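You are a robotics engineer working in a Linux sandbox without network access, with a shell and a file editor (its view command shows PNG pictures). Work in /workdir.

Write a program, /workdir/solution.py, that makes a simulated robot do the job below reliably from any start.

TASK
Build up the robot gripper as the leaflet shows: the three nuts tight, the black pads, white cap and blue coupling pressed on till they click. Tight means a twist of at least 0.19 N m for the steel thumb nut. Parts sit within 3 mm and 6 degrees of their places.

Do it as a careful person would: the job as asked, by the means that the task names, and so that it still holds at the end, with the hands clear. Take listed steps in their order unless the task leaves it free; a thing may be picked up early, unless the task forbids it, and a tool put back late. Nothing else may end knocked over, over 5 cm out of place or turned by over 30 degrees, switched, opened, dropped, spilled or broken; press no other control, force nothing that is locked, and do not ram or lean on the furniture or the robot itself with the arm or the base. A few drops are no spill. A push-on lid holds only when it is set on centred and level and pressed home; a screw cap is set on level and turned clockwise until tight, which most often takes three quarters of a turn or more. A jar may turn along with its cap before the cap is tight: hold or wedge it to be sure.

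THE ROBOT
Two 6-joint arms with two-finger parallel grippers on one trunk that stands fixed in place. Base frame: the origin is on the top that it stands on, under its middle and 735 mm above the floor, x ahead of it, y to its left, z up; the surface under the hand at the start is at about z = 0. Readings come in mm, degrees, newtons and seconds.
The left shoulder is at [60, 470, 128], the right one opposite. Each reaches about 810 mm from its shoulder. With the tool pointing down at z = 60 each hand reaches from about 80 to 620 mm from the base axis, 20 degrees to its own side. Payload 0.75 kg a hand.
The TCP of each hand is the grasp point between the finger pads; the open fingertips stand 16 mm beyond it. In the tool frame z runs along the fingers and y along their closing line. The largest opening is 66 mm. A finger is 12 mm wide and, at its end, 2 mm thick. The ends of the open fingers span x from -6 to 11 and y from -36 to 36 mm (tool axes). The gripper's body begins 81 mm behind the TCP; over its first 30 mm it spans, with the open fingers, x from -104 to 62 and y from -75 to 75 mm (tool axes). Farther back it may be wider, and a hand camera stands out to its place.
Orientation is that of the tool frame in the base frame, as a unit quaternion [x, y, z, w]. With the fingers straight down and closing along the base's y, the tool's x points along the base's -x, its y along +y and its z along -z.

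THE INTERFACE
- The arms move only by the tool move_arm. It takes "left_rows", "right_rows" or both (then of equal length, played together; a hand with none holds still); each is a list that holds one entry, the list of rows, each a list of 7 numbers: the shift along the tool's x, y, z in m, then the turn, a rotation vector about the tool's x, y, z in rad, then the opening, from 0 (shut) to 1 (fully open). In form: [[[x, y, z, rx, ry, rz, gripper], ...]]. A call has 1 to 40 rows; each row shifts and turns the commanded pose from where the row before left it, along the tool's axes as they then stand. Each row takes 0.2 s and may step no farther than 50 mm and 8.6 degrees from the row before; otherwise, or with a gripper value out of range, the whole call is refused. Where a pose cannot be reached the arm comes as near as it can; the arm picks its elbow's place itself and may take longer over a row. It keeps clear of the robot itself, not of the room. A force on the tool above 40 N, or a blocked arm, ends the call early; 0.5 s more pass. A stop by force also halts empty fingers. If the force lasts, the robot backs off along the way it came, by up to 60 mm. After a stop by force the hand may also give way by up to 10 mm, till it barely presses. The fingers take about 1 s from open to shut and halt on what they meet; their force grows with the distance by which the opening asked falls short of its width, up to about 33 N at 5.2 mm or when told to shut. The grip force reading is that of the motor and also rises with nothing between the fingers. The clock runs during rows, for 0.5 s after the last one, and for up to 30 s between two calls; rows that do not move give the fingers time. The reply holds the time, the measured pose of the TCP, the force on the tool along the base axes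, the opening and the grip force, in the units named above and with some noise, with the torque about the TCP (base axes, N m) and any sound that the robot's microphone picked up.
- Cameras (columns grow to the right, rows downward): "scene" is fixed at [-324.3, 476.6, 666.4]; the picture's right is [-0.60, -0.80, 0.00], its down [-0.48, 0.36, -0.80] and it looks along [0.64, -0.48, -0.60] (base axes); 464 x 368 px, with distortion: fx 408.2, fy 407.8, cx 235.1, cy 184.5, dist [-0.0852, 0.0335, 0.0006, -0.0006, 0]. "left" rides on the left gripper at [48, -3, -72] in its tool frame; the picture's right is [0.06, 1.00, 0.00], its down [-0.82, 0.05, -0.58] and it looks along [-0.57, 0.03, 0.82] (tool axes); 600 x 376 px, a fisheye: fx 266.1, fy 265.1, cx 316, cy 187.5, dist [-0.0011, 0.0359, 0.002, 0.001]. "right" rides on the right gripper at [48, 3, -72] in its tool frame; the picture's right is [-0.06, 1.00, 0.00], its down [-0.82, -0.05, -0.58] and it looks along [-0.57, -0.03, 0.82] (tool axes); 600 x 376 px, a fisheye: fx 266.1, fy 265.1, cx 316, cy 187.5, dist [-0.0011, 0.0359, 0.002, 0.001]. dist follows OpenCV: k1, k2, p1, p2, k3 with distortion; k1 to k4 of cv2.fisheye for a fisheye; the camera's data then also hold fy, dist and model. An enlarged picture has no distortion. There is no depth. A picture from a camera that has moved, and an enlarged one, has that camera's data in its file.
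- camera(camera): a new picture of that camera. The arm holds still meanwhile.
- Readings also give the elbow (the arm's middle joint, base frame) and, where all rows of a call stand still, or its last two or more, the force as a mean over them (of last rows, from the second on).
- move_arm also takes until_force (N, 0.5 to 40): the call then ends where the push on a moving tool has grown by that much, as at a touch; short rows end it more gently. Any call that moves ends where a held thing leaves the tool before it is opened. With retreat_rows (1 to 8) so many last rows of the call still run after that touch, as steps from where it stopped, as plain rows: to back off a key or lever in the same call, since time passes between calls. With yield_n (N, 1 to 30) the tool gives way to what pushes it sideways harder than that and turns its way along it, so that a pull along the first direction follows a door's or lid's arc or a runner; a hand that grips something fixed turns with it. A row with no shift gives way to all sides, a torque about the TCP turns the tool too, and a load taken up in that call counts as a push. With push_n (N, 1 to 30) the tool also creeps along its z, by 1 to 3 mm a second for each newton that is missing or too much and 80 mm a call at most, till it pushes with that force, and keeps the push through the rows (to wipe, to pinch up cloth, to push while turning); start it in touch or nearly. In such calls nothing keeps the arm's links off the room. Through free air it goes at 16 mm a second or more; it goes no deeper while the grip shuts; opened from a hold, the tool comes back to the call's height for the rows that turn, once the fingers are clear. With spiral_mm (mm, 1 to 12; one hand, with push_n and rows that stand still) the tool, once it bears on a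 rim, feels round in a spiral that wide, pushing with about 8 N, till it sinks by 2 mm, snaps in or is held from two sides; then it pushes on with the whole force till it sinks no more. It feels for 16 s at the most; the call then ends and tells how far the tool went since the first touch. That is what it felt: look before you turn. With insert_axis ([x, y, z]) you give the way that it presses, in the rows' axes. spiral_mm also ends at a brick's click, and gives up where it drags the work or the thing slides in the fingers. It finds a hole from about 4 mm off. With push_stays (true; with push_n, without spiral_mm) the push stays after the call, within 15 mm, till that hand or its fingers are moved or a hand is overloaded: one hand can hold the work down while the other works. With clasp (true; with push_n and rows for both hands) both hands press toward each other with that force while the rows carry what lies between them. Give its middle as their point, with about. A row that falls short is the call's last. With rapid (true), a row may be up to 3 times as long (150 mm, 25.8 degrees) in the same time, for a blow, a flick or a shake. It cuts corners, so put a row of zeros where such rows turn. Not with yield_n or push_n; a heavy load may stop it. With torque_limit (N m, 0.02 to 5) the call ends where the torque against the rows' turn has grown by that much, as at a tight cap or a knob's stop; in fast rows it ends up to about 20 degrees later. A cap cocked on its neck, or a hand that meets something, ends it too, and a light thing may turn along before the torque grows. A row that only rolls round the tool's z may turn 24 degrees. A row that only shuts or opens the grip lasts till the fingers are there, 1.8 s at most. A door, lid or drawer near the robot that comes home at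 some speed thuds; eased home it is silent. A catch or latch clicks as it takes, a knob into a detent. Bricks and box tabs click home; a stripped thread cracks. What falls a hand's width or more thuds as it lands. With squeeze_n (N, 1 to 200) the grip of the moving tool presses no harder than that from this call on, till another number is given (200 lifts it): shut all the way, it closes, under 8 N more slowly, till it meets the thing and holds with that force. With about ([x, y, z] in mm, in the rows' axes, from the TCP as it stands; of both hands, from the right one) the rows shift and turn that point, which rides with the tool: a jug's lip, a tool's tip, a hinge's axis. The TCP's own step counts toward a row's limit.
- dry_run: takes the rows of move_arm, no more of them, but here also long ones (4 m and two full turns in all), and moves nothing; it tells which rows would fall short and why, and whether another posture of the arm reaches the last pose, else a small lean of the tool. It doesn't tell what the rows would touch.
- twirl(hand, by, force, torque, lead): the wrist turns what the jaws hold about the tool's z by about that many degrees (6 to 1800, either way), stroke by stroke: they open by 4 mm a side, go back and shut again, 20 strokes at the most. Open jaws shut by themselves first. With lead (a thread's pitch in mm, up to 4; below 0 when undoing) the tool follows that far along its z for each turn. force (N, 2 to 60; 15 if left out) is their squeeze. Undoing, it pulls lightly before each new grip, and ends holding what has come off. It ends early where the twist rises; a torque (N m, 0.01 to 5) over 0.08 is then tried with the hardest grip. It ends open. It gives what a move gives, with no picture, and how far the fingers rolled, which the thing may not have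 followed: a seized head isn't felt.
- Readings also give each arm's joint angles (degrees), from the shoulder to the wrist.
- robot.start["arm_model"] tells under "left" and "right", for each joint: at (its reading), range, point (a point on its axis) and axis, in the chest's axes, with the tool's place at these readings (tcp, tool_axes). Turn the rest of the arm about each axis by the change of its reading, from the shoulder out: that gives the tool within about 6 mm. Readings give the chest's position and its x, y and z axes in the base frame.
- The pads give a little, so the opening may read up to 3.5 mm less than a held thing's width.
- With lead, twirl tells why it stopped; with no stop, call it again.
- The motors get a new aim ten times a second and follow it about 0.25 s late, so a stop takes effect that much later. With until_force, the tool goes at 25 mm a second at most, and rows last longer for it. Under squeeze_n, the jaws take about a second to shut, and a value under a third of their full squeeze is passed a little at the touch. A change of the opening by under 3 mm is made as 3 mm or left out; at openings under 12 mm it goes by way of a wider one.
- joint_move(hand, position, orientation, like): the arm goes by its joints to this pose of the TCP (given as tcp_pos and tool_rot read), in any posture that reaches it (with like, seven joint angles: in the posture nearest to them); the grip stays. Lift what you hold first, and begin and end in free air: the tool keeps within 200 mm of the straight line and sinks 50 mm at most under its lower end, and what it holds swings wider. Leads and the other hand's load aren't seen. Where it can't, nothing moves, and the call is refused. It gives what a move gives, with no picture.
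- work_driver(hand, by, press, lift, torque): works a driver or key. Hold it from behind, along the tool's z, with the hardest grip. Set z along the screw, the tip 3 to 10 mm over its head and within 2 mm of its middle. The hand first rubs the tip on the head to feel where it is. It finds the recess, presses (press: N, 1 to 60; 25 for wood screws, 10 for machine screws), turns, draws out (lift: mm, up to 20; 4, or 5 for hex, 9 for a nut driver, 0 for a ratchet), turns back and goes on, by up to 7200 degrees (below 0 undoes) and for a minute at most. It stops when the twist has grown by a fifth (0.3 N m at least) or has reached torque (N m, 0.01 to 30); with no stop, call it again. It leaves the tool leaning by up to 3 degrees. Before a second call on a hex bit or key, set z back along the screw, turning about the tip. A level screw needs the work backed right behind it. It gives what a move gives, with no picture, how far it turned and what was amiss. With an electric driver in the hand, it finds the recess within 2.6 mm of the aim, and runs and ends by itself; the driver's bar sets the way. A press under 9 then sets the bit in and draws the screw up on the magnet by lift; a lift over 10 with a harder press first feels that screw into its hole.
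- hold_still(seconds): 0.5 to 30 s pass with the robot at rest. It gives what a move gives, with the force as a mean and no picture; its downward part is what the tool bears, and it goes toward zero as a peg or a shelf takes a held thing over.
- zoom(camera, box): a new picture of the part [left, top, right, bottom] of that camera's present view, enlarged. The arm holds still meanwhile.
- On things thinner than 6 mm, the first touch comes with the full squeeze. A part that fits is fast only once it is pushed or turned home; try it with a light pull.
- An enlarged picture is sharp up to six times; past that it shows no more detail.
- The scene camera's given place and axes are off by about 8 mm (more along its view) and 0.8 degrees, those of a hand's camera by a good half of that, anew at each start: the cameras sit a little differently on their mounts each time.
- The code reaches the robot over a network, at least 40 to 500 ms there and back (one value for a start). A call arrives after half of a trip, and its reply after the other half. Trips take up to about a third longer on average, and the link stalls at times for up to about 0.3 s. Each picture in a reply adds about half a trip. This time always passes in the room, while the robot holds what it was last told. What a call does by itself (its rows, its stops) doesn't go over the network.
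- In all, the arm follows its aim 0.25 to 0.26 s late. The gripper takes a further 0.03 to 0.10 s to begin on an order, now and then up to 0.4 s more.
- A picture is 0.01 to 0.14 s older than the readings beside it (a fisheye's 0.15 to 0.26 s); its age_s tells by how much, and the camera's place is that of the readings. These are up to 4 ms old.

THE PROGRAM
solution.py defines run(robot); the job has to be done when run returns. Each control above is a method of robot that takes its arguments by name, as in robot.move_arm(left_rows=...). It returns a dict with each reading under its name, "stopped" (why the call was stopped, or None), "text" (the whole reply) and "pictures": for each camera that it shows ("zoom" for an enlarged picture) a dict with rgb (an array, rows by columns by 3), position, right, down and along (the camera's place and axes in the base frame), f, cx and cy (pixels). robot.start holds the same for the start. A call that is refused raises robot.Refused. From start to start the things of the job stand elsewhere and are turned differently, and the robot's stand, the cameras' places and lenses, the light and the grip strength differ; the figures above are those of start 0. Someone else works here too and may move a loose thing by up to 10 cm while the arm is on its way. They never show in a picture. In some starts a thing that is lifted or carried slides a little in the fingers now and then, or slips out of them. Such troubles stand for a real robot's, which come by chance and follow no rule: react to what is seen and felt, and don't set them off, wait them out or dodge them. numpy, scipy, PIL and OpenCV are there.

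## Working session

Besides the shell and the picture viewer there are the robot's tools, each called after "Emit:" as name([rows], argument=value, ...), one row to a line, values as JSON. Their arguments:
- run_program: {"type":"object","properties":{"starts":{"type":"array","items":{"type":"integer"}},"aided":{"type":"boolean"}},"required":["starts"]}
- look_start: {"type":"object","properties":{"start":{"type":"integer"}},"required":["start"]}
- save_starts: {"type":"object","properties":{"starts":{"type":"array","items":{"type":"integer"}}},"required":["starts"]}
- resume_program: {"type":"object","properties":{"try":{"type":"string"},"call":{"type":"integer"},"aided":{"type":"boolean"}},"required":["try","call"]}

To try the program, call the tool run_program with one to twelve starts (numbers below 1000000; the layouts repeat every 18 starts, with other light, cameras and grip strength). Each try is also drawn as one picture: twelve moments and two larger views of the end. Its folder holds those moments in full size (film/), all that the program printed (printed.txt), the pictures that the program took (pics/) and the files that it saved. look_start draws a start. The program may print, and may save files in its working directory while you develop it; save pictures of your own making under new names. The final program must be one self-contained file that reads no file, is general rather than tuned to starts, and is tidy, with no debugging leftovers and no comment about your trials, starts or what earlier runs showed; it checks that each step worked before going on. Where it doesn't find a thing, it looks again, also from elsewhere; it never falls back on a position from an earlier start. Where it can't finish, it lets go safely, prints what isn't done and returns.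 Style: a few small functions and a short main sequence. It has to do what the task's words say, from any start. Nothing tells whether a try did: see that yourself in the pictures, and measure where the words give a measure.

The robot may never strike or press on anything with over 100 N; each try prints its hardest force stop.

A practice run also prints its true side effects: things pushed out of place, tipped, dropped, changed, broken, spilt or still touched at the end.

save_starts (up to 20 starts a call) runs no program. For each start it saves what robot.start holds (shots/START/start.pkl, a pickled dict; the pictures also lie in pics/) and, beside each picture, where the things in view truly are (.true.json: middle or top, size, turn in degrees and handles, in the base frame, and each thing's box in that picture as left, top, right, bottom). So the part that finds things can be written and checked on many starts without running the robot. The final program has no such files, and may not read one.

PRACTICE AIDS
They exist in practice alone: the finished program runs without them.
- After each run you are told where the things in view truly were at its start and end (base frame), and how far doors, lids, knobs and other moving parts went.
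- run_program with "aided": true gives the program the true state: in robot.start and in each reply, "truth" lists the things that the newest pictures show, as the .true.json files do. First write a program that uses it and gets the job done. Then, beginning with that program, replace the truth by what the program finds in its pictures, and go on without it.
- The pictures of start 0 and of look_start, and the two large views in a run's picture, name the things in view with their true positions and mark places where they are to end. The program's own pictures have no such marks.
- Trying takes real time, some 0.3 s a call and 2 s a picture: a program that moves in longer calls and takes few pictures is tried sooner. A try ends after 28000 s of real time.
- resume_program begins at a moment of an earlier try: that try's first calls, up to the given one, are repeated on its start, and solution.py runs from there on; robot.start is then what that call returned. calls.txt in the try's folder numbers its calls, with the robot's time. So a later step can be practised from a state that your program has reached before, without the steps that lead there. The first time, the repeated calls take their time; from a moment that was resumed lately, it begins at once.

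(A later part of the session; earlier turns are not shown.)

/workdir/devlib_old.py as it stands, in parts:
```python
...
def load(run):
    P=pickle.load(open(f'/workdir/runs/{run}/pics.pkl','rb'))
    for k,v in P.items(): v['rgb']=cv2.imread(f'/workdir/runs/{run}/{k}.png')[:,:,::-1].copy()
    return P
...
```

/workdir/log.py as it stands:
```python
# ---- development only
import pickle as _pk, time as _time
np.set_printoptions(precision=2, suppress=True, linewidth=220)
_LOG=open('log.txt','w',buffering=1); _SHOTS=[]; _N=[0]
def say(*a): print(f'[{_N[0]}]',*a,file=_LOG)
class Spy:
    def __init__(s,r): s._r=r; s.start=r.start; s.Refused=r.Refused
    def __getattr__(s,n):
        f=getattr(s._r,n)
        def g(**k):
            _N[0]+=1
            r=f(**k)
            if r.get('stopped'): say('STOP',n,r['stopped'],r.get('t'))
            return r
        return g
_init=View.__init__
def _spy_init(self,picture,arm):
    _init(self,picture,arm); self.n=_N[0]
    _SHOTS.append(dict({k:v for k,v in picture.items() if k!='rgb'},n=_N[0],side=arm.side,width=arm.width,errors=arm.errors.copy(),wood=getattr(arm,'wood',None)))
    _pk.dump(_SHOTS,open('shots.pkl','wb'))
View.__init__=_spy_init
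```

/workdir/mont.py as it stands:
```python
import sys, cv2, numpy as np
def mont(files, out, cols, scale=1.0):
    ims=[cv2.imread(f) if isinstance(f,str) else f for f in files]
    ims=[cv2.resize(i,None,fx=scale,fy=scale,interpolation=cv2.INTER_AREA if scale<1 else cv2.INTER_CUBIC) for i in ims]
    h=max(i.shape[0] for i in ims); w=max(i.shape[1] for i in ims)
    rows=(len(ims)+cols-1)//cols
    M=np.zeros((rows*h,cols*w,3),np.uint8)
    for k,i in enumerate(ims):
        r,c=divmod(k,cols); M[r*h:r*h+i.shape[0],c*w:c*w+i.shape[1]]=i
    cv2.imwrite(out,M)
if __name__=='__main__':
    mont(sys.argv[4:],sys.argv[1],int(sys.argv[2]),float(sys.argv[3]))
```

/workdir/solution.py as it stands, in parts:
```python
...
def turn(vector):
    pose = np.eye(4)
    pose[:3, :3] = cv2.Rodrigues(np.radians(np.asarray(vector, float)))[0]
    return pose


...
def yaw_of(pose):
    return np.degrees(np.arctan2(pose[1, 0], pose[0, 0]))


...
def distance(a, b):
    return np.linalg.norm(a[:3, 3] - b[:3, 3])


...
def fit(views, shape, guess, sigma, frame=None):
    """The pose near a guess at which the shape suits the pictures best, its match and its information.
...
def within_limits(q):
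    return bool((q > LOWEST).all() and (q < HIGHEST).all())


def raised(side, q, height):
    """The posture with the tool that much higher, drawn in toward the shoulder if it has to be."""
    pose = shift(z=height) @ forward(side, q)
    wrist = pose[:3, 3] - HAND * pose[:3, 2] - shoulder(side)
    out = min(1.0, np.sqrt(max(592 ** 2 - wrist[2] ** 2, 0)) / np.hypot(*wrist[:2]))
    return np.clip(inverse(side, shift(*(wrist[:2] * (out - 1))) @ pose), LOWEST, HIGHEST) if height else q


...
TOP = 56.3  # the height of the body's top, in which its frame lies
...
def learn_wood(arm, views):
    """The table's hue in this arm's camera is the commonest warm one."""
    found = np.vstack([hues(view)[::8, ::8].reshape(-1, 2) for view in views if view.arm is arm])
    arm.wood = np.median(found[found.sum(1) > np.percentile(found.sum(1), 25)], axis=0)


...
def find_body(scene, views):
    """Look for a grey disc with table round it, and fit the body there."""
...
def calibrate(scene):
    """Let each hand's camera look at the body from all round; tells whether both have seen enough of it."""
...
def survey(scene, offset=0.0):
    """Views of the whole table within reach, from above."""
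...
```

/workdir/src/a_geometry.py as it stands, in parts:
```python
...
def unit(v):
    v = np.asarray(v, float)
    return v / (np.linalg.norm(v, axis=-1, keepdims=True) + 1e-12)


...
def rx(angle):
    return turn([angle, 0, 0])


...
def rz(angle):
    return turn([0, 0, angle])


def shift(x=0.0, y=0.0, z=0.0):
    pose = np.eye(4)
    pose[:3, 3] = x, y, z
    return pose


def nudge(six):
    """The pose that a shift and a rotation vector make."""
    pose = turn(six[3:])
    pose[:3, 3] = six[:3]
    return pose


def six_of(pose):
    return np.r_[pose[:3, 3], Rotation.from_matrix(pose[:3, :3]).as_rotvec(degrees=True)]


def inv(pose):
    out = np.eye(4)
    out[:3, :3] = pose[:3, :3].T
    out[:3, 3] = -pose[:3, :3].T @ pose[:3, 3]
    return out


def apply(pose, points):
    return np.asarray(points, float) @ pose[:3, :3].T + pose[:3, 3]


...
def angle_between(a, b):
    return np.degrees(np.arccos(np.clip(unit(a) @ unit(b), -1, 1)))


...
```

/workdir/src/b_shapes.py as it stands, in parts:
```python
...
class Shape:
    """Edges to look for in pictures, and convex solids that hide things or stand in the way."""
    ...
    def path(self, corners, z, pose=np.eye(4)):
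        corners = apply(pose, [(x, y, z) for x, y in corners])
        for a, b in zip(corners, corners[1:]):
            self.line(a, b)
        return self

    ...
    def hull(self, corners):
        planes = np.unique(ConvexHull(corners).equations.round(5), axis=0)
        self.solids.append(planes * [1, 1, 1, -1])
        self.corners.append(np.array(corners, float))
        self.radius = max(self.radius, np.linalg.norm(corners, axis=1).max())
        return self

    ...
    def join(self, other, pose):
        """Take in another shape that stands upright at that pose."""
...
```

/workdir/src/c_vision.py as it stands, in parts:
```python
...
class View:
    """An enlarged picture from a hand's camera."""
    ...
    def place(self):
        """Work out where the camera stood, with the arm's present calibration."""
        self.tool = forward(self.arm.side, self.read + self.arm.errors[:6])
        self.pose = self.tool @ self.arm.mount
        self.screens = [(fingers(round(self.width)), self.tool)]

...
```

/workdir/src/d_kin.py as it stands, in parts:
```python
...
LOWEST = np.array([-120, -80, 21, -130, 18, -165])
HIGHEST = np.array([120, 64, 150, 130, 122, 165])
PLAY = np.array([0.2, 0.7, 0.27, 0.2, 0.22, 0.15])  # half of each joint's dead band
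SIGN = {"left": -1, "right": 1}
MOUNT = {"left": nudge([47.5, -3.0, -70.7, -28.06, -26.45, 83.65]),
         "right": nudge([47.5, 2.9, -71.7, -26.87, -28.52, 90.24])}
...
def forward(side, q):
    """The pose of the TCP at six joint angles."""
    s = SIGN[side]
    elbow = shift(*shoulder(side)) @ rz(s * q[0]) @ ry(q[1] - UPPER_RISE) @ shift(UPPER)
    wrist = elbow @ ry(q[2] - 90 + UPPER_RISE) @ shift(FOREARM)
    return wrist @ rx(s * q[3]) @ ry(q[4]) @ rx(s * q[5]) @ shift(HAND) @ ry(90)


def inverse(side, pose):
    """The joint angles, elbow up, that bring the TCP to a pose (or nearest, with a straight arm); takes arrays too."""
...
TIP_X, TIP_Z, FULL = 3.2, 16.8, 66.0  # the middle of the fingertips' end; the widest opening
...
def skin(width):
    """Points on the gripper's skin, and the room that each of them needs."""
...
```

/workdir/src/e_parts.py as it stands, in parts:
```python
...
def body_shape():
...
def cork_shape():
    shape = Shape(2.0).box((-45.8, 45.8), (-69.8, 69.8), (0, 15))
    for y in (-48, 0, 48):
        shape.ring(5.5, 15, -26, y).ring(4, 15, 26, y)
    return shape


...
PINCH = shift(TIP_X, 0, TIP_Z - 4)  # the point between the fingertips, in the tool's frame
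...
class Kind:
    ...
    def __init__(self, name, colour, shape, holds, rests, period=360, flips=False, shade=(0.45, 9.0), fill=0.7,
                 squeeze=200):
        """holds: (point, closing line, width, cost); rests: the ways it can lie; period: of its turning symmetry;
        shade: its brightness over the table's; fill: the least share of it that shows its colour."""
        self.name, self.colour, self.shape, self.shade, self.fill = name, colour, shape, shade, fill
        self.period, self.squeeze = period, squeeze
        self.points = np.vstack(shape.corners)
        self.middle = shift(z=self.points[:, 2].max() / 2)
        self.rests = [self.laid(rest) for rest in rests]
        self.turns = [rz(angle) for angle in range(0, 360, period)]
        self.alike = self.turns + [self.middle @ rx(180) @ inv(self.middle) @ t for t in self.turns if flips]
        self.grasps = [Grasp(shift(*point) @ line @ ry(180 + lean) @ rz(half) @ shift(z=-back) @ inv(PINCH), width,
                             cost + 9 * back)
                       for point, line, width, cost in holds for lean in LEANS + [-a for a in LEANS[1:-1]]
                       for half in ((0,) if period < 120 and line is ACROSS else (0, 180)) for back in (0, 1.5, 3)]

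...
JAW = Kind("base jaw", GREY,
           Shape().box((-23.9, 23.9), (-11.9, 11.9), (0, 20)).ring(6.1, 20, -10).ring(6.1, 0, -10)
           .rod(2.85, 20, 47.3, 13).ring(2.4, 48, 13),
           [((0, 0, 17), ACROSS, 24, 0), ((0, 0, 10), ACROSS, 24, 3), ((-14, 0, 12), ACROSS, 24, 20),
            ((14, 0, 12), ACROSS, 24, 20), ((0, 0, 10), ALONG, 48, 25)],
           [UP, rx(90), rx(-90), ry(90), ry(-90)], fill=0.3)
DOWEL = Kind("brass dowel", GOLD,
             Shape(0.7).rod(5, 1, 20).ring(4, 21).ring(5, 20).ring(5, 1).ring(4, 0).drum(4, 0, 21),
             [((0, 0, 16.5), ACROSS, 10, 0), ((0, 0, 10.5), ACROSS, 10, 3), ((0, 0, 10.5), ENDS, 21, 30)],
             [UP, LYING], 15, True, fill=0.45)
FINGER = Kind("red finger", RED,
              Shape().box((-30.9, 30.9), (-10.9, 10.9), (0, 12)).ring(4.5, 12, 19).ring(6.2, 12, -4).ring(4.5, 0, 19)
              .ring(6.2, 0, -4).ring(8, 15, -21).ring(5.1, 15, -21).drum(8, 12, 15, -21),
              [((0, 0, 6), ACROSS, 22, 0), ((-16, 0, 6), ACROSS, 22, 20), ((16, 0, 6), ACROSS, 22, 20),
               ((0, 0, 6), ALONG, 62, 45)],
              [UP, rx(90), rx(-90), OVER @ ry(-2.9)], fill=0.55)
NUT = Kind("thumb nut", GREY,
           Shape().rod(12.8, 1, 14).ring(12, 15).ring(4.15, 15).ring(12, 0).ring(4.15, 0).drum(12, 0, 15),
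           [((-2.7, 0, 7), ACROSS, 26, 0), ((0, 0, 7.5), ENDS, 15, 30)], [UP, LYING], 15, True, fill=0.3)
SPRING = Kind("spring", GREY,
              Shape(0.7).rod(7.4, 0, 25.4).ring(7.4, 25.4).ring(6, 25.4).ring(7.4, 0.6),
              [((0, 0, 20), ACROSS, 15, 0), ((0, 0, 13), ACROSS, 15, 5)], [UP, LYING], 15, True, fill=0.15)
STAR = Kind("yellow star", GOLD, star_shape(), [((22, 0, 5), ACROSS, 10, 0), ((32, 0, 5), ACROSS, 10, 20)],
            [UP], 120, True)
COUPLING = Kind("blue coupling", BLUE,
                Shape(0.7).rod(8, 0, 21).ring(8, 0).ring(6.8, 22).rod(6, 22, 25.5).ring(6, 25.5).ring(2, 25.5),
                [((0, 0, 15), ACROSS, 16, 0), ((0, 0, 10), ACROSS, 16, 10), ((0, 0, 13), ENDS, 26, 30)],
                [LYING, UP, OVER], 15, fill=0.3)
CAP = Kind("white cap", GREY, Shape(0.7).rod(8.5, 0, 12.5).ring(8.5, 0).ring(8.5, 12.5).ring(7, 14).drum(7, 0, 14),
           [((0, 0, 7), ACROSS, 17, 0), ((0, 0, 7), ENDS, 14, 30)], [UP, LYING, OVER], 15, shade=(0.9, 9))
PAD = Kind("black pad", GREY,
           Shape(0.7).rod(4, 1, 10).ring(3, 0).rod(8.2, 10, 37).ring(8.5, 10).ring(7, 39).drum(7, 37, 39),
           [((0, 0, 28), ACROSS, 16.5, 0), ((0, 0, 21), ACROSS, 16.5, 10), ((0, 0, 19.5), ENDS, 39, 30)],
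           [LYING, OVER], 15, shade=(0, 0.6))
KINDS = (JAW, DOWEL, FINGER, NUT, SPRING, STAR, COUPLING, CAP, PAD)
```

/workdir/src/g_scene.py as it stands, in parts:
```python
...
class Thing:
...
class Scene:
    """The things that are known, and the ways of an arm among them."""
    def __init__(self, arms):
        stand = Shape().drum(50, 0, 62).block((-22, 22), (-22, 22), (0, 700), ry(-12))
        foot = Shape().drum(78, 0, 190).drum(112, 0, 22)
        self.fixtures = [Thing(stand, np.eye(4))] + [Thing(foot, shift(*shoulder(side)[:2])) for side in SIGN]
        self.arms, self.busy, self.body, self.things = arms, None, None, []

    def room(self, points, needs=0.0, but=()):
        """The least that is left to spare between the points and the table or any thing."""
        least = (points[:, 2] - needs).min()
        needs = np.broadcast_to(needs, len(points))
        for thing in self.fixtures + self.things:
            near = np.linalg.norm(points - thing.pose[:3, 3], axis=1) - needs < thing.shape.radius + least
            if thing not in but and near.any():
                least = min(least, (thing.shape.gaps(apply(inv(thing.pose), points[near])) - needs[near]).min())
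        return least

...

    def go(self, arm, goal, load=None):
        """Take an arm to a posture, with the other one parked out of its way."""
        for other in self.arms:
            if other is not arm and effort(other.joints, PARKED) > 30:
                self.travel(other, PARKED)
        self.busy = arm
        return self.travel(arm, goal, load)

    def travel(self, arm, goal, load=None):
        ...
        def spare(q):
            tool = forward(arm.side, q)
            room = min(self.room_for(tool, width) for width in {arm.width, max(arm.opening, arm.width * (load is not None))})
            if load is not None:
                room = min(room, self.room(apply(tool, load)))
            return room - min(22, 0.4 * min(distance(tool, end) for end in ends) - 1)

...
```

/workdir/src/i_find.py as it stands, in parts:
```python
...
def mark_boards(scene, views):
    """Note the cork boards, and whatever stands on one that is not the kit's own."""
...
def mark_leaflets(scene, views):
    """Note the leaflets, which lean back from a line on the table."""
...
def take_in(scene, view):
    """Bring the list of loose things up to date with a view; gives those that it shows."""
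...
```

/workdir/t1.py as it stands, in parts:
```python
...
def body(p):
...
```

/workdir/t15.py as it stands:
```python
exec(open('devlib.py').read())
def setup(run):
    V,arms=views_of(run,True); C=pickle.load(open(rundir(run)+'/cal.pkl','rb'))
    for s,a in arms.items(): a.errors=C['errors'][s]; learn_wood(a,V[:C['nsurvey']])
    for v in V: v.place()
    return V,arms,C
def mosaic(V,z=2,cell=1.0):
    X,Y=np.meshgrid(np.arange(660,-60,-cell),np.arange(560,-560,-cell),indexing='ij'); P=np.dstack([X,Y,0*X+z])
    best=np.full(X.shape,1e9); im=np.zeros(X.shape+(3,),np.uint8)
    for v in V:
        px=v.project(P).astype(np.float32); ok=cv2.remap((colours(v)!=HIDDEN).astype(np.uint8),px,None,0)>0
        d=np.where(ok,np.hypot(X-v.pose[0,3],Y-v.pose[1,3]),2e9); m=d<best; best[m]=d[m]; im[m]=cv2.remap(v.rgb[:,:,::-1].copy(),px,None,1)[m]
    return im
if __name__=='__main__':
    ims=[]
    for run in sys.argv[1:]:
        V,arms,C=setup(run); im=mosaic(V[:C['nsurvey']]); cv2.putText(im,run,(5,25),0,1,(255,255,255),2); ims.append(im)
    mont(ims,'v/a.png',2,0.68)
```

```bash
cd /workdir && python3 - <<'E'
exec(open('/workdir/devlib.py').read())
r=np.random.default_rng(0); Q=r.uniform(LOWEST,HIGHEST,(200,6)); Q[:,1]=r.uniform(-30,60,200); Q[:,2]=r.uniform(21,110,200)
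for s in SIGN:
    T=np.array([forward(s,q) for q in Q]); e=np.abs(inverse(s,T)-Q).max(1); print((e>1e-6).sum(), Q[e>1e-6][:3])
E
cat > src/f_arm.py <<'E'
# ---------------------------------------------------------------- an arm

class Arm:
    """One arm. Its poses are true ones: the readings with the errors that the calibration has found."""

    def __init__(self, robot, side):
        self.robot, self.side, self.lens = robot, side, robot.start["pictures"].get(side)
        self.errors = np.zeros(12)  # of the six joints, then of the camera's mount
        self.slack = np.zeros(6)  # where each joint's command stands within its dead band
        self.opening, self.clicks = FULL, 0
        self.note(robot.start)
        self.aimed = self.joints

    def note(self, reply):
        """Take in a reply; the TCP's place is read more finely than the joints."""
        self.reply, self.width = reply, reply[self.side + "_grip_width"]
        self.clicks += "click" in reply["text"]
        q = np.delete(reply[self.side + "_joint angles"], 2)
        here = forward(self.side, q)[:3, 3]
        rates = np.array([forward(self.side, q + step)[:3, 3] - here for step in np.eye(6) * 0.01]).T / 0.01
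        self.read = q + np.linalg.pinv(rates) @ (reply[self.side + "_tcp_pos"] - here)

    @property
    def joints(self):
        return self.read + self.errors[:6]

    @property
    def pose(self):
        return forward(self.side, self.joints)

    @property
    def mount(self):
        return MOUNT[self.side] @ nudge(self.errors[6:])

    def follow(self, path, touching=False, **options):
        """Pass through joint postures, leading each joint over its dead band; tells why it stopped, if it did.

        In free air the way starts where the arm is; when it is touching something, where it was last aimed."""
        here, rows = self.aimed if touching else self.joints, []
        aim = forward(self.side, here - self.errors[:6] + self.slack)
        for q in path:
            self.slack = np.where(np.abs(q - here) > 0.025, np.sign(q - here) * PLAY, self.slack)
            before, aim, here = aim, forward(self.side, q - self.errors[:6] + self.slack), q
            step = six_of(inv(before) @ aim)
            pieces = int(max(np.linalg.norm(step[:3]) / 49, np.linalg.norm(step[3:]) / 8.5)) + 1
            rows += pieces * [[*(step[:3] / 1000 / pieces).tolist(), *np.radians(step[3:] / pieces).tolist(),
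                               self.opening / FULL]]
        self.aimed = here
        for first in range(0, len(rows), 40):
            self.note(self.robot.move_arm(**{self.side + "_rows": [rows[first:first + 40]]}, **options))
            if self.reply["stopped"]:
                self.slack, self.aimed = np.zeros(6), self.joints
                break
        return self.reply["stopped"]

    def line(self, goal, pace=12.0, touching=False, **options):
        """Go straight to a pose, pace mm a row."""
        start = forward(self.side, self.aimed) if touching else self.pose
        way = six_of(inv(start) @ goal)
        count = int(max(np.linalg.norm(way[:3]) / pace, np.linalg.norm(way[3:]) / 5)) + 1
        shares = np.r_[np.arange(1, count), count - 0.3, count] / count
        return self.follow([inverse(self.side, start @ nudge(way * share)) for share in shares], touching, **options)

    def reach(self, goal, within=0.5, point=PINCH, tries=5):
        """Go straight to a pose, and on till a point that rides with the tool stands that near its place."""
        for _ in range(tries):
            stopped = self.line(goal)
            off = (self.pose @ point - goal @ point)[:3, 3]
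            askew = np.linalg.norm(six_of(inv(goal) @ self.pose)[3:])
            say('      reach', off, round(askew, 2))  # DEV
            if stopped or max(np.hypot(*off[:2]), abs(off[2]) / 2, askew / 1.5) < within:
                break
        return stopped

    def grip(self, opening, **options):
        self.opening = float(np.clip(opening, 0, FULL))
        return self.follow([self.aimed], True, **options)

    def look(self, point, radius):
        """An enlarged view of the ball of that radius round a point."""
        x, y, z = apply(inv(self.pose @ self.mount), point)
        middle = [self.lens["cx"], self.lens["cy"]] + self.lens["f"] * np.arctan2(np.hypot(x, y), z) * unit([x, y])
        half = int(np.clip(self.lens["f"] * np.arctan2(radius, np.linalg.norm([x, y, z])), 50, 150))
        u, v = np.clip(middle, half, np.array(self.lens["rgb"].shape[1::-1]) - half).astype(int).tolist()
        picture = self.robot.zoom(camera=self.side, box=[u - half, v - half, u + half, v + half])["pictures"]["zoom"]
        return View(picture, self)


E
python3 - <<'E'
s=open('/workdir/src/g_scene.py').read()
a=s.index('    def room(self'); b=s.index('    def go(self')
s=s[:a]+'''    def gaps(self, points, but=(), most=40.0):
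        """Per point: how far it is from the nearest thing, if that is no farther than most."""
        gaps = np.full(len(points), most)
        for thing in self.fixtures + self.things:
            near = np.linalg.norm(points - thing.pose[:3, 3], axis=1) < thing.shape.radius + most
            if thing not in but and near.any():
                gaps[near] = np.minimum(gaps[near], thing.shape.gaps(apply(inv(thing.pose), points[near])))
        return gaps

    def room_for(self, tool, width, but=(), floor=1.0):
        """The least that is left to spare between the gripper and any thing, or floor times that to the table."""
        points, needs = skin(round(width))
        points = apply(tool, points)
        over = floor * (points[:, 2] - needs).min()
        return over if over < 0 else min(over, (self.gaps(points, but) - needs).min())

'''+s[b:]
s=s.replace("room = min(room, self.room(apply(tool, load)))","room = min(room, self.gaps(apply(tool, load)).min(), apply(tool, load)[:, 2].min())")
s=s.replace("self.arms, self.busy, self.body, self.things = arms, None, None, []","self.arms, self.busy, self.body, self.things, self.built = arms, None, None, [], {}")
open('/workdir/src/g_scene.py','w').write(s)
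s=open('/workdir/src/e_parts.py').read()
s=s.replace("self.turns = [rz(angle) for angle in range(0, 360, period)]","self.turns = np.array([rz(angle) for angle in range(0, 360, period)])")
s=s.replace("self.alike = self.turns + [self.middle @ rx(180) @ inv(self.middle) @ t for t in self.turns if flips]","self.alike = np.vstack([self.turns, self.middle @ rx(180) @ inv(self.middle) @ self.turns][:1 + flips])")
s=s.replace('''KINDS = (JAW, DOWEL, FINGER, NUT, SPRING, STAR, COUPLING, CAP, PAD)
''','''KINDS = (JAW, DOWEL, FINGER, NUT, SPRING, STAR, COUPLING, CAP, PAD)

# The leaflet's steps. pose: in the body's frame; entry: how far above it the part meets its pin or hole.
Seat = collections.namedtuple("Seat", "name kind slot pose entry")
SEATS = [Seat(kind.name + ("" if slot is None else f" {slot + 1}"), kind, slot, rz(120 * (slot or 0)) @ pose, entry)
         for kind, slots, pose, entry in (
             (JAW, range(3), shift(53, 0, -12), 12), (DOWEL, range(3), shift(43, 0, -2.6), 10.6),
             (FINGER, range(3), shift(47, 0, 8), 28), (NUT, range(3), shift(66, 0, 20), 16),
             (SPRING, [None], shift(), 44.6), (STAR, [None], rz(60) @ shift(z=26), 18.6),
             (COUPLING, [None], shift(-61.9), 11.5), (CAP, [None], shift(z=35), 9.6),
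             (PAD, range(3), shift(26, 0, 13), 10)) for slot in slots]
''')
open('/workdir/src/e_parts.py','w').write(s)
E
cat > src/j_plan.py <<'E'
# ---------------------------------------------------------------- choosing arms and grasps

Stand = collections.namedtuple("Stand", "cost part opening")  # the part's pose, and how wide the fingers open there
Plan = collections.namedtuple("Plan", "cost arm grasp take put")
HOVER = 10.0  # how far over its entry a held part is first looked at


def strain(arm, tools, lift):
    """Per tool pose: what its tilt and the arm's posture cost, there and that much higher."""
    tilt = np.degrees(np.arccos(np.clip(-tools[:, 2, 2], -1, 1)))
    roll = np.degrees(np.arcsin(np.minimum(np.abs(tools[:, 2, 1]), 1)))
    cost = np.where((tilt < 78) & (roll < 32), 0.5 * tilt + np.maximum(tilt - 35, 0) + 1.5 * roll, np.inf)
    fit_ = np.isfinite(cost)
    for q in (inverse(arm.side, shift(z=height) @ tools[fit_]) for height in (0, lift)):
        spare = np.minimum(q - LOWEST, HIGHEST - q).min(1)
        cost[fit_] += np.where(spare > 0, 0.06 * np.abs(q[:, 3]) + 0.01 * np.abs(q[:, 5]) + np.maximum(10 - spare, 0), np.inf)
    return cost


def best_stand(scene, arm, grasp, parts, lift, budget, but):
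    """The cheapest of these poses of a part at which an arm can open that grasp, or None."""
    tools = parts @ grasp.tool
    costs, best = strain(arm, tools, lift), None
    for k in np.argsort(costs):
        if costs[k] >= budget:
            break
        room, opening = -np.inf, None
        for gap in (6, 4, 2.5, 1.8):
            width = min(grasp.width + 2 * gap, FULL)
            found = min(scene.room_for(tools[k], width, but, floor=20), (width - grasp.width) / 2 - 1)
            if found > room:
                room, opening = found, width
            if room > gap - 3 or room < -6:
                break
        cost = costs[k] + 12 * max(3.5 - room, 0) + 60 * max(0.8 - room, 0)
        if room > -0.5 and cost < budget:
            budget, best = cost, Stand(cost, parts[k], opening)
    return best


def plan(scene, thing, goals, lift, arms, upright=False, budget=420.0):
    """The cheapest way to take a loose part and put it at one of the goals in one grasp, or None."""
    kind, starts, best = thing.kind, thing.pose @ thing.kind.alike, None
    grasps = [g for g in kind.grasps if not upright or g.tool[2, 2] < -0.999]
    bounds = [(g.cost + strain(arm, starts @ g.tool, 25).min(), arm, g) for arm in arms for g in grasps]
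    bounds = [(cost, strain(arm, goals @ g.tool, lift).min(), arm, g) for cost, arm, g in bounds if cost < budget]
    for first, second, arm, grasp in sorted(bounds, key=lambda b: b[0] + b[1]):
        if first + second >= budget - 1:
            break
        take = best_stand(scene, arm, grasp, starts, 25, budget - grasp.cost - second, ())
        put = take and best_stand(scene, arm, grasp, goals, lift, budget - grasp.cost - take.cost, [thing])
        if put:
            budget = grasp.cost + take.cost + put.cost
            best = Plan(budget, arm, grasp, take, put)
    return best


def seat_pose(scene, seat):
    """Where a part belongs, going by the part that it sits on as that was seen."""
    hosts = {DOWEL: JAW, FINGER: JAW, NUT: JAW, PAD: FINGER}
    host = next((s for s in SEATS if s.kind is hosts.get(seat.kind) and s.slot == seat.slot), None)
    return scene.body.pose @ (scene.built[host.name] @ inv(host.pose) @ seat.pose if host else seat.pose)


def plan_seating(scene, thing, seat, arms):
    return plan(scene, thing, seat_pose(scene, seat) @ seat.kind.turns, seat.entry + HOVER, arms, seat.kind is NUT)


E
cat > t20.py <<'E'
exec(open('t15.py').read().split("if __name__")[0])
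say=lambda *a:0
def scene_of(run):
    V,arms,C=setup(run); V=V[:C['nsurvey']]
    scene=Scene(list(arms.values())); scene.body=Thing(body_shape(),C['body']); scene.things.append(scene.body)
    f=f'v/{run}.things'
    if os.path.exists(f) and 'fresh' not in os.environ:
        for kind,corners,pose,loose,score in pickle.load(open(f,'rb')):
            k=None if kind is None else KINDS[kind]; sh=k.shape if k else Shape()
            if not k: [sh.hull(c) for c in corners]
            scene.things.append(Thing(sh,pose,k,loose)); scene.things[-1].score=score
    else:
        mark_boards(scene,V); mark_leaflets(scene,V)
        for v in V: take_in(scene,v)
        pickle.dump([(t.kind and KINDS.index(t.kind),t.shape.corners,t.pose,t.loose,t.score) for t in scene.things[1:]],open(f,'wb'))
    return scene
def tilt(T): return round(angle_between(T[:3,2],[0,0,-1]))
def desc(p): return p and f"{p.arm.side} cost {p.cost:.0f} g{p.grasp.cost:.0f} w{p.grasp.width} take {p.take.cost:.0f} tilt {tilt(p.take.part@p.grasp.tool)} open {p.take.opening-p.grasp.width:.0f} put {p.put.cost:.0f} tilt {tilt(p.put.part@p.grasp.tool)} open {p.put.opening-p.grasp.width:.0f}"
if __name__=='__main__':
  for run in sys.argv[1:]:
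    scene=scene_of(run); print(run,[sum(th.kind is k for th in scene.things) for k in KINDS])
    for seat in SEATS:
        t=time.time(); c=[(plan_seating(scene,th,seat,scene.arms),th) for th in scene.things if th.kind is seat.kind]
        p,th=min(c,key=lambda x:x[0].cost if x[0] else 999)
        if not p or p.cost>float(os.environ.get('c',0)): print('  ',seat.name,th.pose[:2,3].round(),desc(p),round(time.time()-t,1),'s')
        scene.things.remove(th); scene.built[seat.name]=seat.pose; scene.body.shape.join(seat.kind.shape,seat.pose)
E
export OMP_NUM_THREADS=1 OPENBLAS_NUM_THREADS=1; python3 t20.py 012_start0 > v/a.txt 2>&1 & python3 t20.py 013_start11 > v/b.txt 2>&1; wait; cat v/a.txt v/b.txt
```

```text
11 [[ -99.84  -24.93   34.06  -67.76  109.15 -145.67]
 [ -20.48  -27.14   37.27  112.34   29.95   75.57]
 [ -25.07  -23.55   23.65   20.37   38.19    8.59]]
11 [[ -99.84  -24.93   34.06  -67.76  109.15 -145.67]
 [ -20.48  -27.14   37.27  112.34   29.95   75.57]
 [ -25.07  -23.55   23.65   20.37   38.19    8.59]]
012_start0 [3, 3, 3, 3, 1, 1, 1, 1, 3]
   base jaw 1 [117.  69.] right cost 30 g27 w24 take 1 tilt 0 open 12 put 2 tilt 0 open 12 2.3 s
   base jaw 2 [218.  98.] left cost 30 g27 w24 take 1 tilt 0 open 12 put 1 tilt 0 open 12 1.2 s
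   base jaw 3 [121. 292.] left cost 47 g27 w24 take 16 tilt 0 open 12 put 4 tilt 0 open 12 0.4 s
   brass dowel 1 [ 415. -265.] right cost 23 g14 w10 take 0 tilt 0 open 12 put 9 tilt 0 open 12 4.2 s
   brass dowel 2 [400. -79.] right cost 22 g14 w10 take 0 tilt 0 open 12 put 9 tilt 0 open 12 4.2 s
   brass dowel 3 [419.   3.] left cost 34 g14 w10 take 12 tilt 0 open 12 put 9 tilt 0 open 12 2.7 s
   red finger 1 [287. 229.] left cost 3 g0 w22 take 2 tilt 0 open 12 put 1 tilt 0 open 12 1.4 s
   red finger 2 [133. 197.] left cost 2 g0 w22 take 2 tilt 0 open 12 put 0 tilt 0 open 12 1.1 s
   red finger 3 [336.  83.] left cost 88 g34 w22 take 38 tilt 24 open 5 put 17 tilt 24 open 12 0.7 s
   thumb nut 1 [ 342. -162.] right cost 1 g0 w26 take 0 tilt 0 open 12 put 1 tilt 0 open 12 0.1 s
   thumb nut 2 [ 343. -413.] right cost 1 g0 w26 take 0 tilt 0 open 12 put 1 tilt 0 open 12 0.0 s
   thumb nut 3 [ 449. -358.] right cost 0 g0 w26 take 0 tilt 0 open 12 put 0 tilt 0 open 12 0.0 s
   spring [404. 134.] left cost 26 g0 w15 take 0 tilt 0 open 12 put 26 tilt 0 open 5 1.3 s
   yellow star [477. 233.] left cost 3 g0 w10 take 0 tilt 0 open 12 put 2 tilt 0 open 12 0.2 s
   blue coupling [295. -99.] None 0.5 s
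   white cap [181. -75.] right cost 3 g0 w17 take 1 tilt 0 open 12 put 1 tilt 0 open 12 0.3 s
   black pad 1 [ 338. -362.] right cost 85 g0 w16.5 take 31 tilt 38 open 12 put 53 tilt 52 open 12 1.1 s
   black pad 2 [ 442. -169.] right cost 96 g0 w16.5 take 24 tilt 30 open 12 put 72 tilt 60 open 12 0.7 s
   black pad 3 [445. -49.] right cost 271 g27 w16.5 take 36 tilt 21 open 12 put 209 tilt 75 open 12 0.5 s
013_start11 [3, 3, 3, 4, 1, 1, 1, 1, 3]
   base jaw 1 [270. 134.] left cost 31 g27 w24 take 1 tilt 0 open 12 put 2 tilt 0 open 12 2.1 s
   base jaw 2 [109. 217.] left cost 29 g27 w24 take 0 tilt 0 open 12 put 1 tilt 0 open 12 1.8 s
   base jaw 3 [145. 110.] left cost 31 g27 w24 take 1 tilt 0 open 12 put 4 tilt 0 open 12 1.0 s
   brass dowel 1 [ 70. -64.] right cost 23 g14 w10 take 0 tilt 0 open 12 put 9 tilt 0 open 12 6.7 s
   brass dowel 2 [266.  72.] left cost 78 g27 w10 take 35 tilt 16 open 8 put 16 tilt 16 open 12 6.3 s
   brass dowel 3 [163.  39.] left cost 207 g27 w10 take 34 tilt 30 open 12 put 146 tilt 60 open 12 0.8 s
   red finger 1 [328. 182.] left cost 3 g0 w22 take 1 tilt 0 open 12 put 2 tilt 0 open 12 1.0 s
   red finger 2 [190. 314.] left cost 13 g0 w22 take 9 tilt 8 open 12 put 4 tilt 8 open 12 0.7 s
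   red finger 3 [429. 196.] left cost 17 g14 w22 take 1 tilt 0 open 12 put 3 tilt 0 open 12 0.4 s
   thumb nut 1 [ 186. -106.] right cost 1 g0 w26 take 0 tilt 0 open 12 put 1 tilt 0 open 12 0.2 s
   thumb nut 2 [346. 516.] left cost 0 g0 w26 take 0 tilt 0 open 12 put 0 tilt 0 open 12 0.2 s
   thumb nut 3 [ 453. -405.] right cost 0 g0 w26 take 0 tilt 0 open 12 put 0 tilt 0 open 12 0.2 s
   spring [ 461. -204.] right cost 27 g0 w15 take 0 tilt 0 open 12 put 26 tilt 0 open 5 1.4 s
   yellow star [136.  28.] right cost 2 g0 w10 take 1 tilt 0 open 12 put 1 tilt 0 open 12 0.3 s
   blue coupling [ 341. -231.] right cost 76 g0 w16 take 26 tilt 38 open 12 put 51 tilt 52 open 12 0.2 s
   white cap [  96. -173.] right cost 1 g0 w17 take 0 tilt 0 open 12 put 1 tilt 0 open 12 0.1 s
   black pad 1 [414. -26.] left cost 85 g0 w16.5 take 54 tilt 52 open 12 put 31 tilt 38 open 12 1.4 s
   black pad 2 [ 207. -380.] right cost 89 g0 w16.5 take 16 tilt 30 open 12 put 72 tilt 60 open 12 0.9 s
   black pad 3 [ 248. -108.] None 0.7 s
```

```bash
cd /workdir && cat > src/k_handle.py <<'E'
# ---------------------------------------------------------------- taking and putting

def middle_of(thing):
    return (thing.pose @ thing.kind.middle if thing.kind else thing.pose)[:3, 3]


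def backed(scene, arm, tool, backs):
    """The posture that stands back from a tool pose by the first of these distances that is in reach and free."""
    for back in backs:
        for away in (tool @ shift(z=-back), shift(z=0.7 * back) @ tool @ shift(z=-0.3 * back)):
            q = inverse(arm.side, away)
            q = q if within_limits(q) else raised(arm.side, inverse(arm.side, tool), back)
            if scene.room_for(forward(arm.side, q), arm.opening) > 0.1 * back:
                return q
    return raised(arm.side, inverse(arm.side, tool), backs[0])


def sight_again(scene, arm, thing, radius):
    """Look at a loose part; gives it as it is seen now, or None."""
    seen = take_in(scene, arm.look(middle_of(thing), radius))
    seen = [t for t in seen if t.kind is thing.kind and np.linalg.norm(middle_of(t) - middle_of(thing)) < 25]
    return min(seen, key=lambda t: np.linalg.norm(middle_of(t) - middle_of(thing)), default=None)


def like(thing, pose):
    """Of the poses that are the same for a part, the one nearest to a given one."""
    return max(thing.pose @ thing.kind.alike, key=lambda p: (p[:3, :3] * pose[:3, :3]).sum())


def follow_part(thing, pose):
    """A pose of a part, brought up to date with where it is seen; a round one keeps its turn."""
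    new = like(thing, pose)
    return new @ rz(yaw_of(inv(new) @ pose)) if thing.kind.period < 120 else new


def approach(scene, thing, way, planner):
    """Bring the open fingers close to a part, looking and planning anew on the way; gives the part and the plan."""
    arm = way.arm
    for _ in range(4):
        tool = way.take.part @ way.grasp.tool
        arm.opening = way.take.opening
        scene.go(arm, backed(scene, arm, tool, (65, 50, 35)))
        thing = sight_again(scene, arm, thing, thing.kind.shape.radius + 35)
        way = thing and planner(thing, [arm])
        if not way:
            return None, None
        moved = six_of(inv(tool) @ way.take.part @ way.grasp.tool)
        say('    seen', thing.kind.name, round(thing.score, 2), middle_of(thing), 'moved', moved, describe(way))  # DEV
        if np.linalg.norm(moved[:3]) < 15 and np.linalg.norm(moved[3:]) < 35:
            return thing, way
    return None, None


def lift_out(scene, arm, load):
    """Lift what is held from among its neighbours."""
    ways = [shift(x, y, 26) for x, y in [(0, 0)] + [(7 * np.cos(a), 7 * np.sin(a)) for a in np.arange(8) * np.pi / 4]]
    ways = [w for w in ways if within_limits(inverse(arm.side, w @ arm.pose))] or ways
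    best = max(ways, key=lambda w: min(scene.gaps(apply(w @ arm.pose, load)).min(), scene.room_for(w @ arm.pose, arm.width), 5))
    arm.line(best @ arm.pose, 8)


def pick(scene, thing, way):
    """Close the fingers on a part and lift it; gives its pose in the tool's frame, or None."""
    arm, kind, part = way.arm, thing.kind, way.take.part
    arm.opening = way.take.opening
    for back in (20, 8):
        arm.reach(part @ way.grasp.tool @ shift(z=-back), 1.5 if back > 10 else 0.7)
        thing = sight_again(scene, arm, thing, thing.kind.shape.radius + 12)
        if not thing:
            return None
        say('    closer', round(thing.score, 2), six_of(inv(part @ way.grasp.tool) @ follow_part(thing, part) @ way.grasp.tool))  # DEV
        part = follow_part(thing, part)
    arm.reach(part @ way.grasp.tool, 0.6, tries=3)
    held = inv(arm.pose) @ part
    arm.grip(0, squeeze_n=kind.squeeze)
    say('    shut', arm.width, 'of', way.grasp.width, arm.reply[arm.side + '_grasp_force'], 'held', six_of(held @ way.grasp.tool))  # DEV
    if not -4.5 < arm.width - way.grasp.width < 2:
        arm.grip(way.take.opening + 4)
        arm.line(arm.pose @ shift(z=-25))
        return None
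    scene.things.remove(thing)
    ideal = inv(way.grasp.tool)
    off = (held @ way.grasp.tool @ PINCH - PINCH)[:3, 3]
    held = shift(off[0], 0, off[2]) @ ideal
    lift_out(scene, arm, apply(held, kind.points))
    return held


def sight_held(view, kind, held):
    """The pose in the tool's frame of the part between the fingers, or None if it doesn't show there."""
    tries = [fit([view], kind.shape, view.tool @ held, sigma, view.tool @ PINCH)
             for sigma in ([0.8, 0.4, 0.8, 0.7, 2, 0.7], [4, 0.5, 4, 1.5, 10, 1.5])]
    pose, score, _ = tries[tries[1][1] > tries[0][1] + 0.04]
    say('    held', [(six_of(inv(PINCH) @ inv(view.tool) @ t[0] @ inv(held) @ PINCH), round(t[1], 2)) for t in tries])  # DEV
    return inv(view.tool) @ pose if score > 0.45 else None


def sight_body(scene, view):
    """Bring the body's pose up to date with a view; tells whether it shows."""
    body = scene.body
    level = shift(*body.pose[:2, 3], TOP) @ rz(yaw_of(body.pose))
    for size in (1, 4):
        pose, score, _ = fit([view], body.shape, level, np.array([1.5, 1.5, 1, 0.4, 0.4, 0.7]) * size)
        say('    body', six_of(inv(level) @ pose), round(score, 2))  # DEV
        if score > 0.5:
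            body.pose = pose
            return True
    return False


def sight_both(scene, arm, seat, held):
    """One look at the held part and at the body; gives the part's pose in the tool's frame, or None."""
    view = arm.look(((arm.pose @ held @ seat.kind.middle)[:3, 3] + seat_pose(scene, seat)[:3, 3]) / 2, 70)
    view.screens.append((seat.kind.shape, view.tool @ held))
    sight_body(scene, view)
    view.screens = view.screens[:1] + [(scene.body.shape, scene.body.pose)]
    return sight_held(view, seat.kind, held)


def tool_for(scene, seat, part, held, lift):
    """The tool pose that holds a part that far over its seat, turned about as in the plan."""
    goal = follow_part(Thing(None, seat_pose(scene, seat), seat.kind), part)
    return goal @ shift(z=lift) @ inv(held)


def offer(scene, arm, seat, part, held):
    """Bring a held part to just over its pin or hole, by sight; gives its pose in the tool's frame, or None."""
    load = apply(held, seat.kind.points)
    scene.go(arm, inverse(arm.side, tool_for(scene, seat, part, held, seat.entry + HOVER)), load)
    for attempt in range(5):
        held = sight_both(scene, arm, seat, held)
        if held is None:
            return None
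        off = six_of(inv(tool_for(scene, seat, part, held, seat.entry) @ held) @ arm.pose @ held)
        say('    off', off)  # DEV
        if attempt and np.hypot(*off[:2]) < 0.55 and np.linalg.norm(off[3:]) < 1.5 and 0 < off[2] < 5:
            break
        arm.reach(tool_for(scene, seat, part, held, seat.entry + 2.5), 0.35, held)
    return held


def height_over(scene, arm, seat, held):
    return (inv(seat_pose(scene, seat)) @ arm.pose @ held)[2, 3]


def lower(scene, arm, seat, part, held, lift):
    """Lower a held part into its seat, to that height; tells how far short it stays."""
    arm.aimed = arm.joints
    for height in np.arange(seat.entry - 4, lift, -8.0).tolist() + [lift]:
        goal = tool_for(scene, seat, part, held, height)
        arm.line(goal, 2.5, touching=True)
        say('    lower', round(height, 1), six_of(inv(goal @ held) @ arm.pose @ held), arm.reply[arm.side + '_force'], arm.clicks)  # DEV
        if height_over(scene, arm, seat, held) > height + 3:
            break
    return height_over(scene, arm, seat, held) - lift


def let_go(scene, arm, opening, lift):
    """Open the fingers and lift them clear."""
    arm.grip(opening)
    arm.line(shift(z=lift) @ forward(arm.side, arm.aimed), 8, touching=True)


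def inspect(scene, arm, seat):
    """Look at a seat; gives how well it shows its part, and that part's pose in the body's frame."""
    view = arm.look((seat_pose(scene, seat) @ seat.kind.middle)[:3, 3], 70)
    view.screens.append((seat.kind.shape, seat_pose(scene, seat)))
    sight_body(scene, view)
    view.screens = view.screens[:1] + [(scene.body.shape, scene.body.pose)]
    pose, score, _ = fit([view], seat.kind.shape, seat_pose(scene, seat), [0.5, 0.5, 3, 1, 1, 2])
    say('    inspect', six_of(inv(seat_pose(scene, seat)) @ pose), round(score, 2))  # DEV
    return score, inv(scene.body.pose) @ pose


def record(scene, seat, pose):
    """Note a part as built in; it stands level and at its seat's height."""
    scene.built[seat.name] = shift(*pose[:2, 3], seat.pose[2, 3]) @ rz(yaw_of(pose))
    scene.body.shape.join(seat.kind.shape, scene.built[seat.name])


E
cat >> log.py <<'E'
def describe(p): return p and f"{p.arm.side} cost {p.cost:.0f} g{p.grasp.cost:.0f} w{p.grasp.width} take {p.take.cost:.0f} tilt {angle_between((p.take.part@p.grasp.tool)[:3,2],[0,0,-1]):.0f} open {p.take.opening-p.grasp.width:.0f} put {p.put.cost:.0f} tilt {angle_between((p.put.part@p.grasp.tool)[:3,2],[0,0,-1]):.0f} open {p.put.opening-p.grasp.width:.0f}"
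def checkpoint(scene,tag,**more):
    st=dict(call=_N[0],busy=scene.busy and scene.busy.side,built=scene.built,body=scene.body.pose,more=more,
      arms={a.side:dict(errors=a.errors,slack=a.slack,opening=a.opening,aimed=a.aimed,wood=a.wood,clicks=a.clicks,lens=dict({k:a.lens[k] for k in('f','cx','cy')},shape=a.lens['rgb'].shape)) for a in scene.arms},
      things=[(t.kind and KINDS.index(t.kind),None if t.kind else t.shape.corners,len(t.shape.points),t.pose,t.loose,t.score) for t in scene.things if t is not scene.body])
    _pk.dump(st,open(f'ck_{tag}.pkl','wb')); say('CHECKPOINT',tag,'t',scene.arms[0].reply['t'],scene.arms[1].reply['t'],'cpu',round(_time.process_time()))
def restore(scene,st):
    _N[0]=st['call']; scene.body=Thing(body_shape(),st['body']); scene.things=[scene.body]
    for a in scene.arms:
        d=dict(st['arms'][a.side]); d['lens']=dict(d['lens'],rgb=np.zeros(d['lens']['shape'],np.uint8)); a.__dict__.update(d)
        if a.side==st['busy']: scene.busy=a
    for kind,corners,n,pose,loose,score in st['things']:
        k=None if kind is None else KINDS[kind]; sh=k.shape if k else cork_shape() if n else Shape()
        if not k and not n: [sh.hull(c) for c in corners]
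        scene.things.append(Thing(sh,pose,k,loose)); scene.things[-1].score=score
    for seat in SEATS:
        if seat.name in st['built']: record(scene,seat,st['built'][seat.name])
    return st['more']
E
cat > build.py <<'E'
import sys,glob,base64,pickle
# usage: build.py [dev tail files] [checkpoint.pkl]
parts=sorted(glob.glob('/workdir/src/*.py'))
s=''.join(open(p).read() for p in parts).rstrip()+'\n'
if len(sys.argv)==1: s=''.join(l for l in s.splitlines(True) if '# DEV' not in l)
else: s+='\nSTATE=None\n'
for t in sys.argv[1:]:
    if t.endswith('.pkl'):
        s+='\nimport base64\nSTATE=_pk.loads(base64.b64decode(%r))\n'%base64.b64encode(open(t,'rb').read()); print('resume at call',pickle.load(open(t,'rb'))['call'])
    elif '=' in t: s+='\n'+t+'\n'
    else: s+='\n\n'+open(t).read()
open('/workdir/solution.py','w').write(s)
E
cat > x2.py <<'E'
UNTIL=3
def start_up(robot):
    scene=Scene([Arm(robot,s) for s in SIGN])
    if STATE: restore(scene,STATE); return scene
    views=survey(scene)
    for a in scene.arms: learn_wood(a,views)
    say('body',find_body(scene,views),six_of(scene.body.pose))
    say('calibrated',calibrate(scene))
    for v in views: v.place()
    mark_boards(scene,views); mark_leaflets(scene,views)
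    for v in views: take_in(scene,v)
    say([sum(th.kind is k for th in scene.things) for k in KINDS])
    checkpoint(scene,0)
    return scene
def run(robot):
    robot=Spy(robot); scene=start_up(robot)
    for k,seat in enumerate(SEATS[:UNTIL]):
        if seat.name in scene.built: continue
        planner=lambda th,arms: plan_seating(scene,th,seat,arms)
        c=[(planner(th,scene.arms),th) for th in scene.things if th.kind is seat.kind]
        way,th=min(c,key=lambda x:x[0].cost+0.1*distance(x[1].pose,scene.body.pose) if x[0] else 999)
        say('==',seat.name,middle_of(th),describe(way)); arm=way.arm
        th,way=approach(scene,th,way,planner)
        if not th: return say('lost')
        held=pick(scene,th,way)
        if held is None: return say('no pick')
        held=offer(scene,arm,seat,way.put.part,held)
        if held is None: return say('not held')
        checkpoint(scene,f'{k}h',held=held,part=way.put.part,opening=way.put.opening)
        short=lower(scene,arm,seat,way.put.part,held,-0.5); say('  short',short)
        sight_both(scene,arm,seat,held)
        let_go(scene,arm,way.put.opening,30)
        score,pose=inspect(scene,arm,seat)
        record(scene,seat,pose); checkpoint(scene,k+1)
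E
python3 build.py log.py x2.py && python3 -c "import ast;ast.parse(open('solution.py').read())"
```

```text
(no output)
```

Emit:
run_program(starts=[0])

```text
start 0: the program ran to its end; ended at 325 s after 191 calls; force stops 0; side effects: none; picture: runs/014_start0/film.png
truly, at the start (base frame, mm): base jaw middle [220.0, 97.0, 24.0], turned 54.0 degrees; brass dowel middle [421.0, 1.0, 11.0], turned -7.0 degrees; gripper finger middle [338.0, 81.0, 8.0], turned 155.0 degrees; base jaw middle [118.0, 67.0, 24.0], turned 112.0 degrees; brass dowel middle [414.0, -269.0, 11.0], turned 69.0 degrees; gripper finger middle [134.0, 195.0, 8.0], turned 8.0 degrees; base jaw middle [123.0, 291.0, 24.0], turned 121.0 degrees; brass dowel middle [401.0, -82.0, 11.0], turned -19.0 degrees; gripper finger middle [289.0, 229.0, 8.0], turned -119.0 degrees; ejector spring middle [406.0, 132.0, 13.0], turned 19.0 degrees; ejector star middle [482.0, 225.0, 4.0], turned 20.0 degrees; steel thumb nut middle [342.0, -416.0, 8.0], turned 156.0 degrees; grip pad middle [432.0, -189.0, 8.0], turned 59.0 degrees; steel thumb nut middle [448.0, -361.0, 8.0], turned 74.0 degrees; grip pad middle [351.0, -350.0, 8.0], turned -129.0 degrees; steel thumb nut middle [343.0, -165.0, 8.0], turned 56.0 degrees
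truly, at the end (base frame, mm): base jaw middle [339.0, -20.0, 70.0], turned 0.0 degrees; brass dowel middle [421.0, 1.0, 11.0], turned -7.0 degrees; gripper finger middle [338.0, 81.0, 8.0], turned 155.0 degrees; base jaw middle [256.0, 29.0, 77.0], turned 120.0 degrees; brass dowel middle [414.0, -269.0, 11.0], turned 69.0 degrees; gripper finger middle [134.0, 195.0, 8.0], turned 8.0 degrees; base jaw middle [258.0, -67.0, 70.0], turned -120.0 degrees; brass dowel middle [401.0, -82.0, 11.0], turned -19.0 degrees; gripper finger middle [289.0, 229.0, 8.0], turned -119.0 degrees; ejector spring middle [406.0, 132.0, 13.0], turned 19.0 degrees; ejector star middle [482.0, 225.0, 4.0], turned 20.0 degrees; steel thumb nut middle [342.0, -416.0, 8.0], turned 156.0 degrees; grip pad middle [432.0, -189.0, 8.0], turned 59.0 degrees; steel thumb nut middle [448.0, -361.0, 8.0], turned 74.0 degrees; grip pad middle [351.0, -350.0, 8.0], turned -129.0 degrees; steel thumb nut middle [343.0, -165.0, 8.0], turned 56.0 degrees
```

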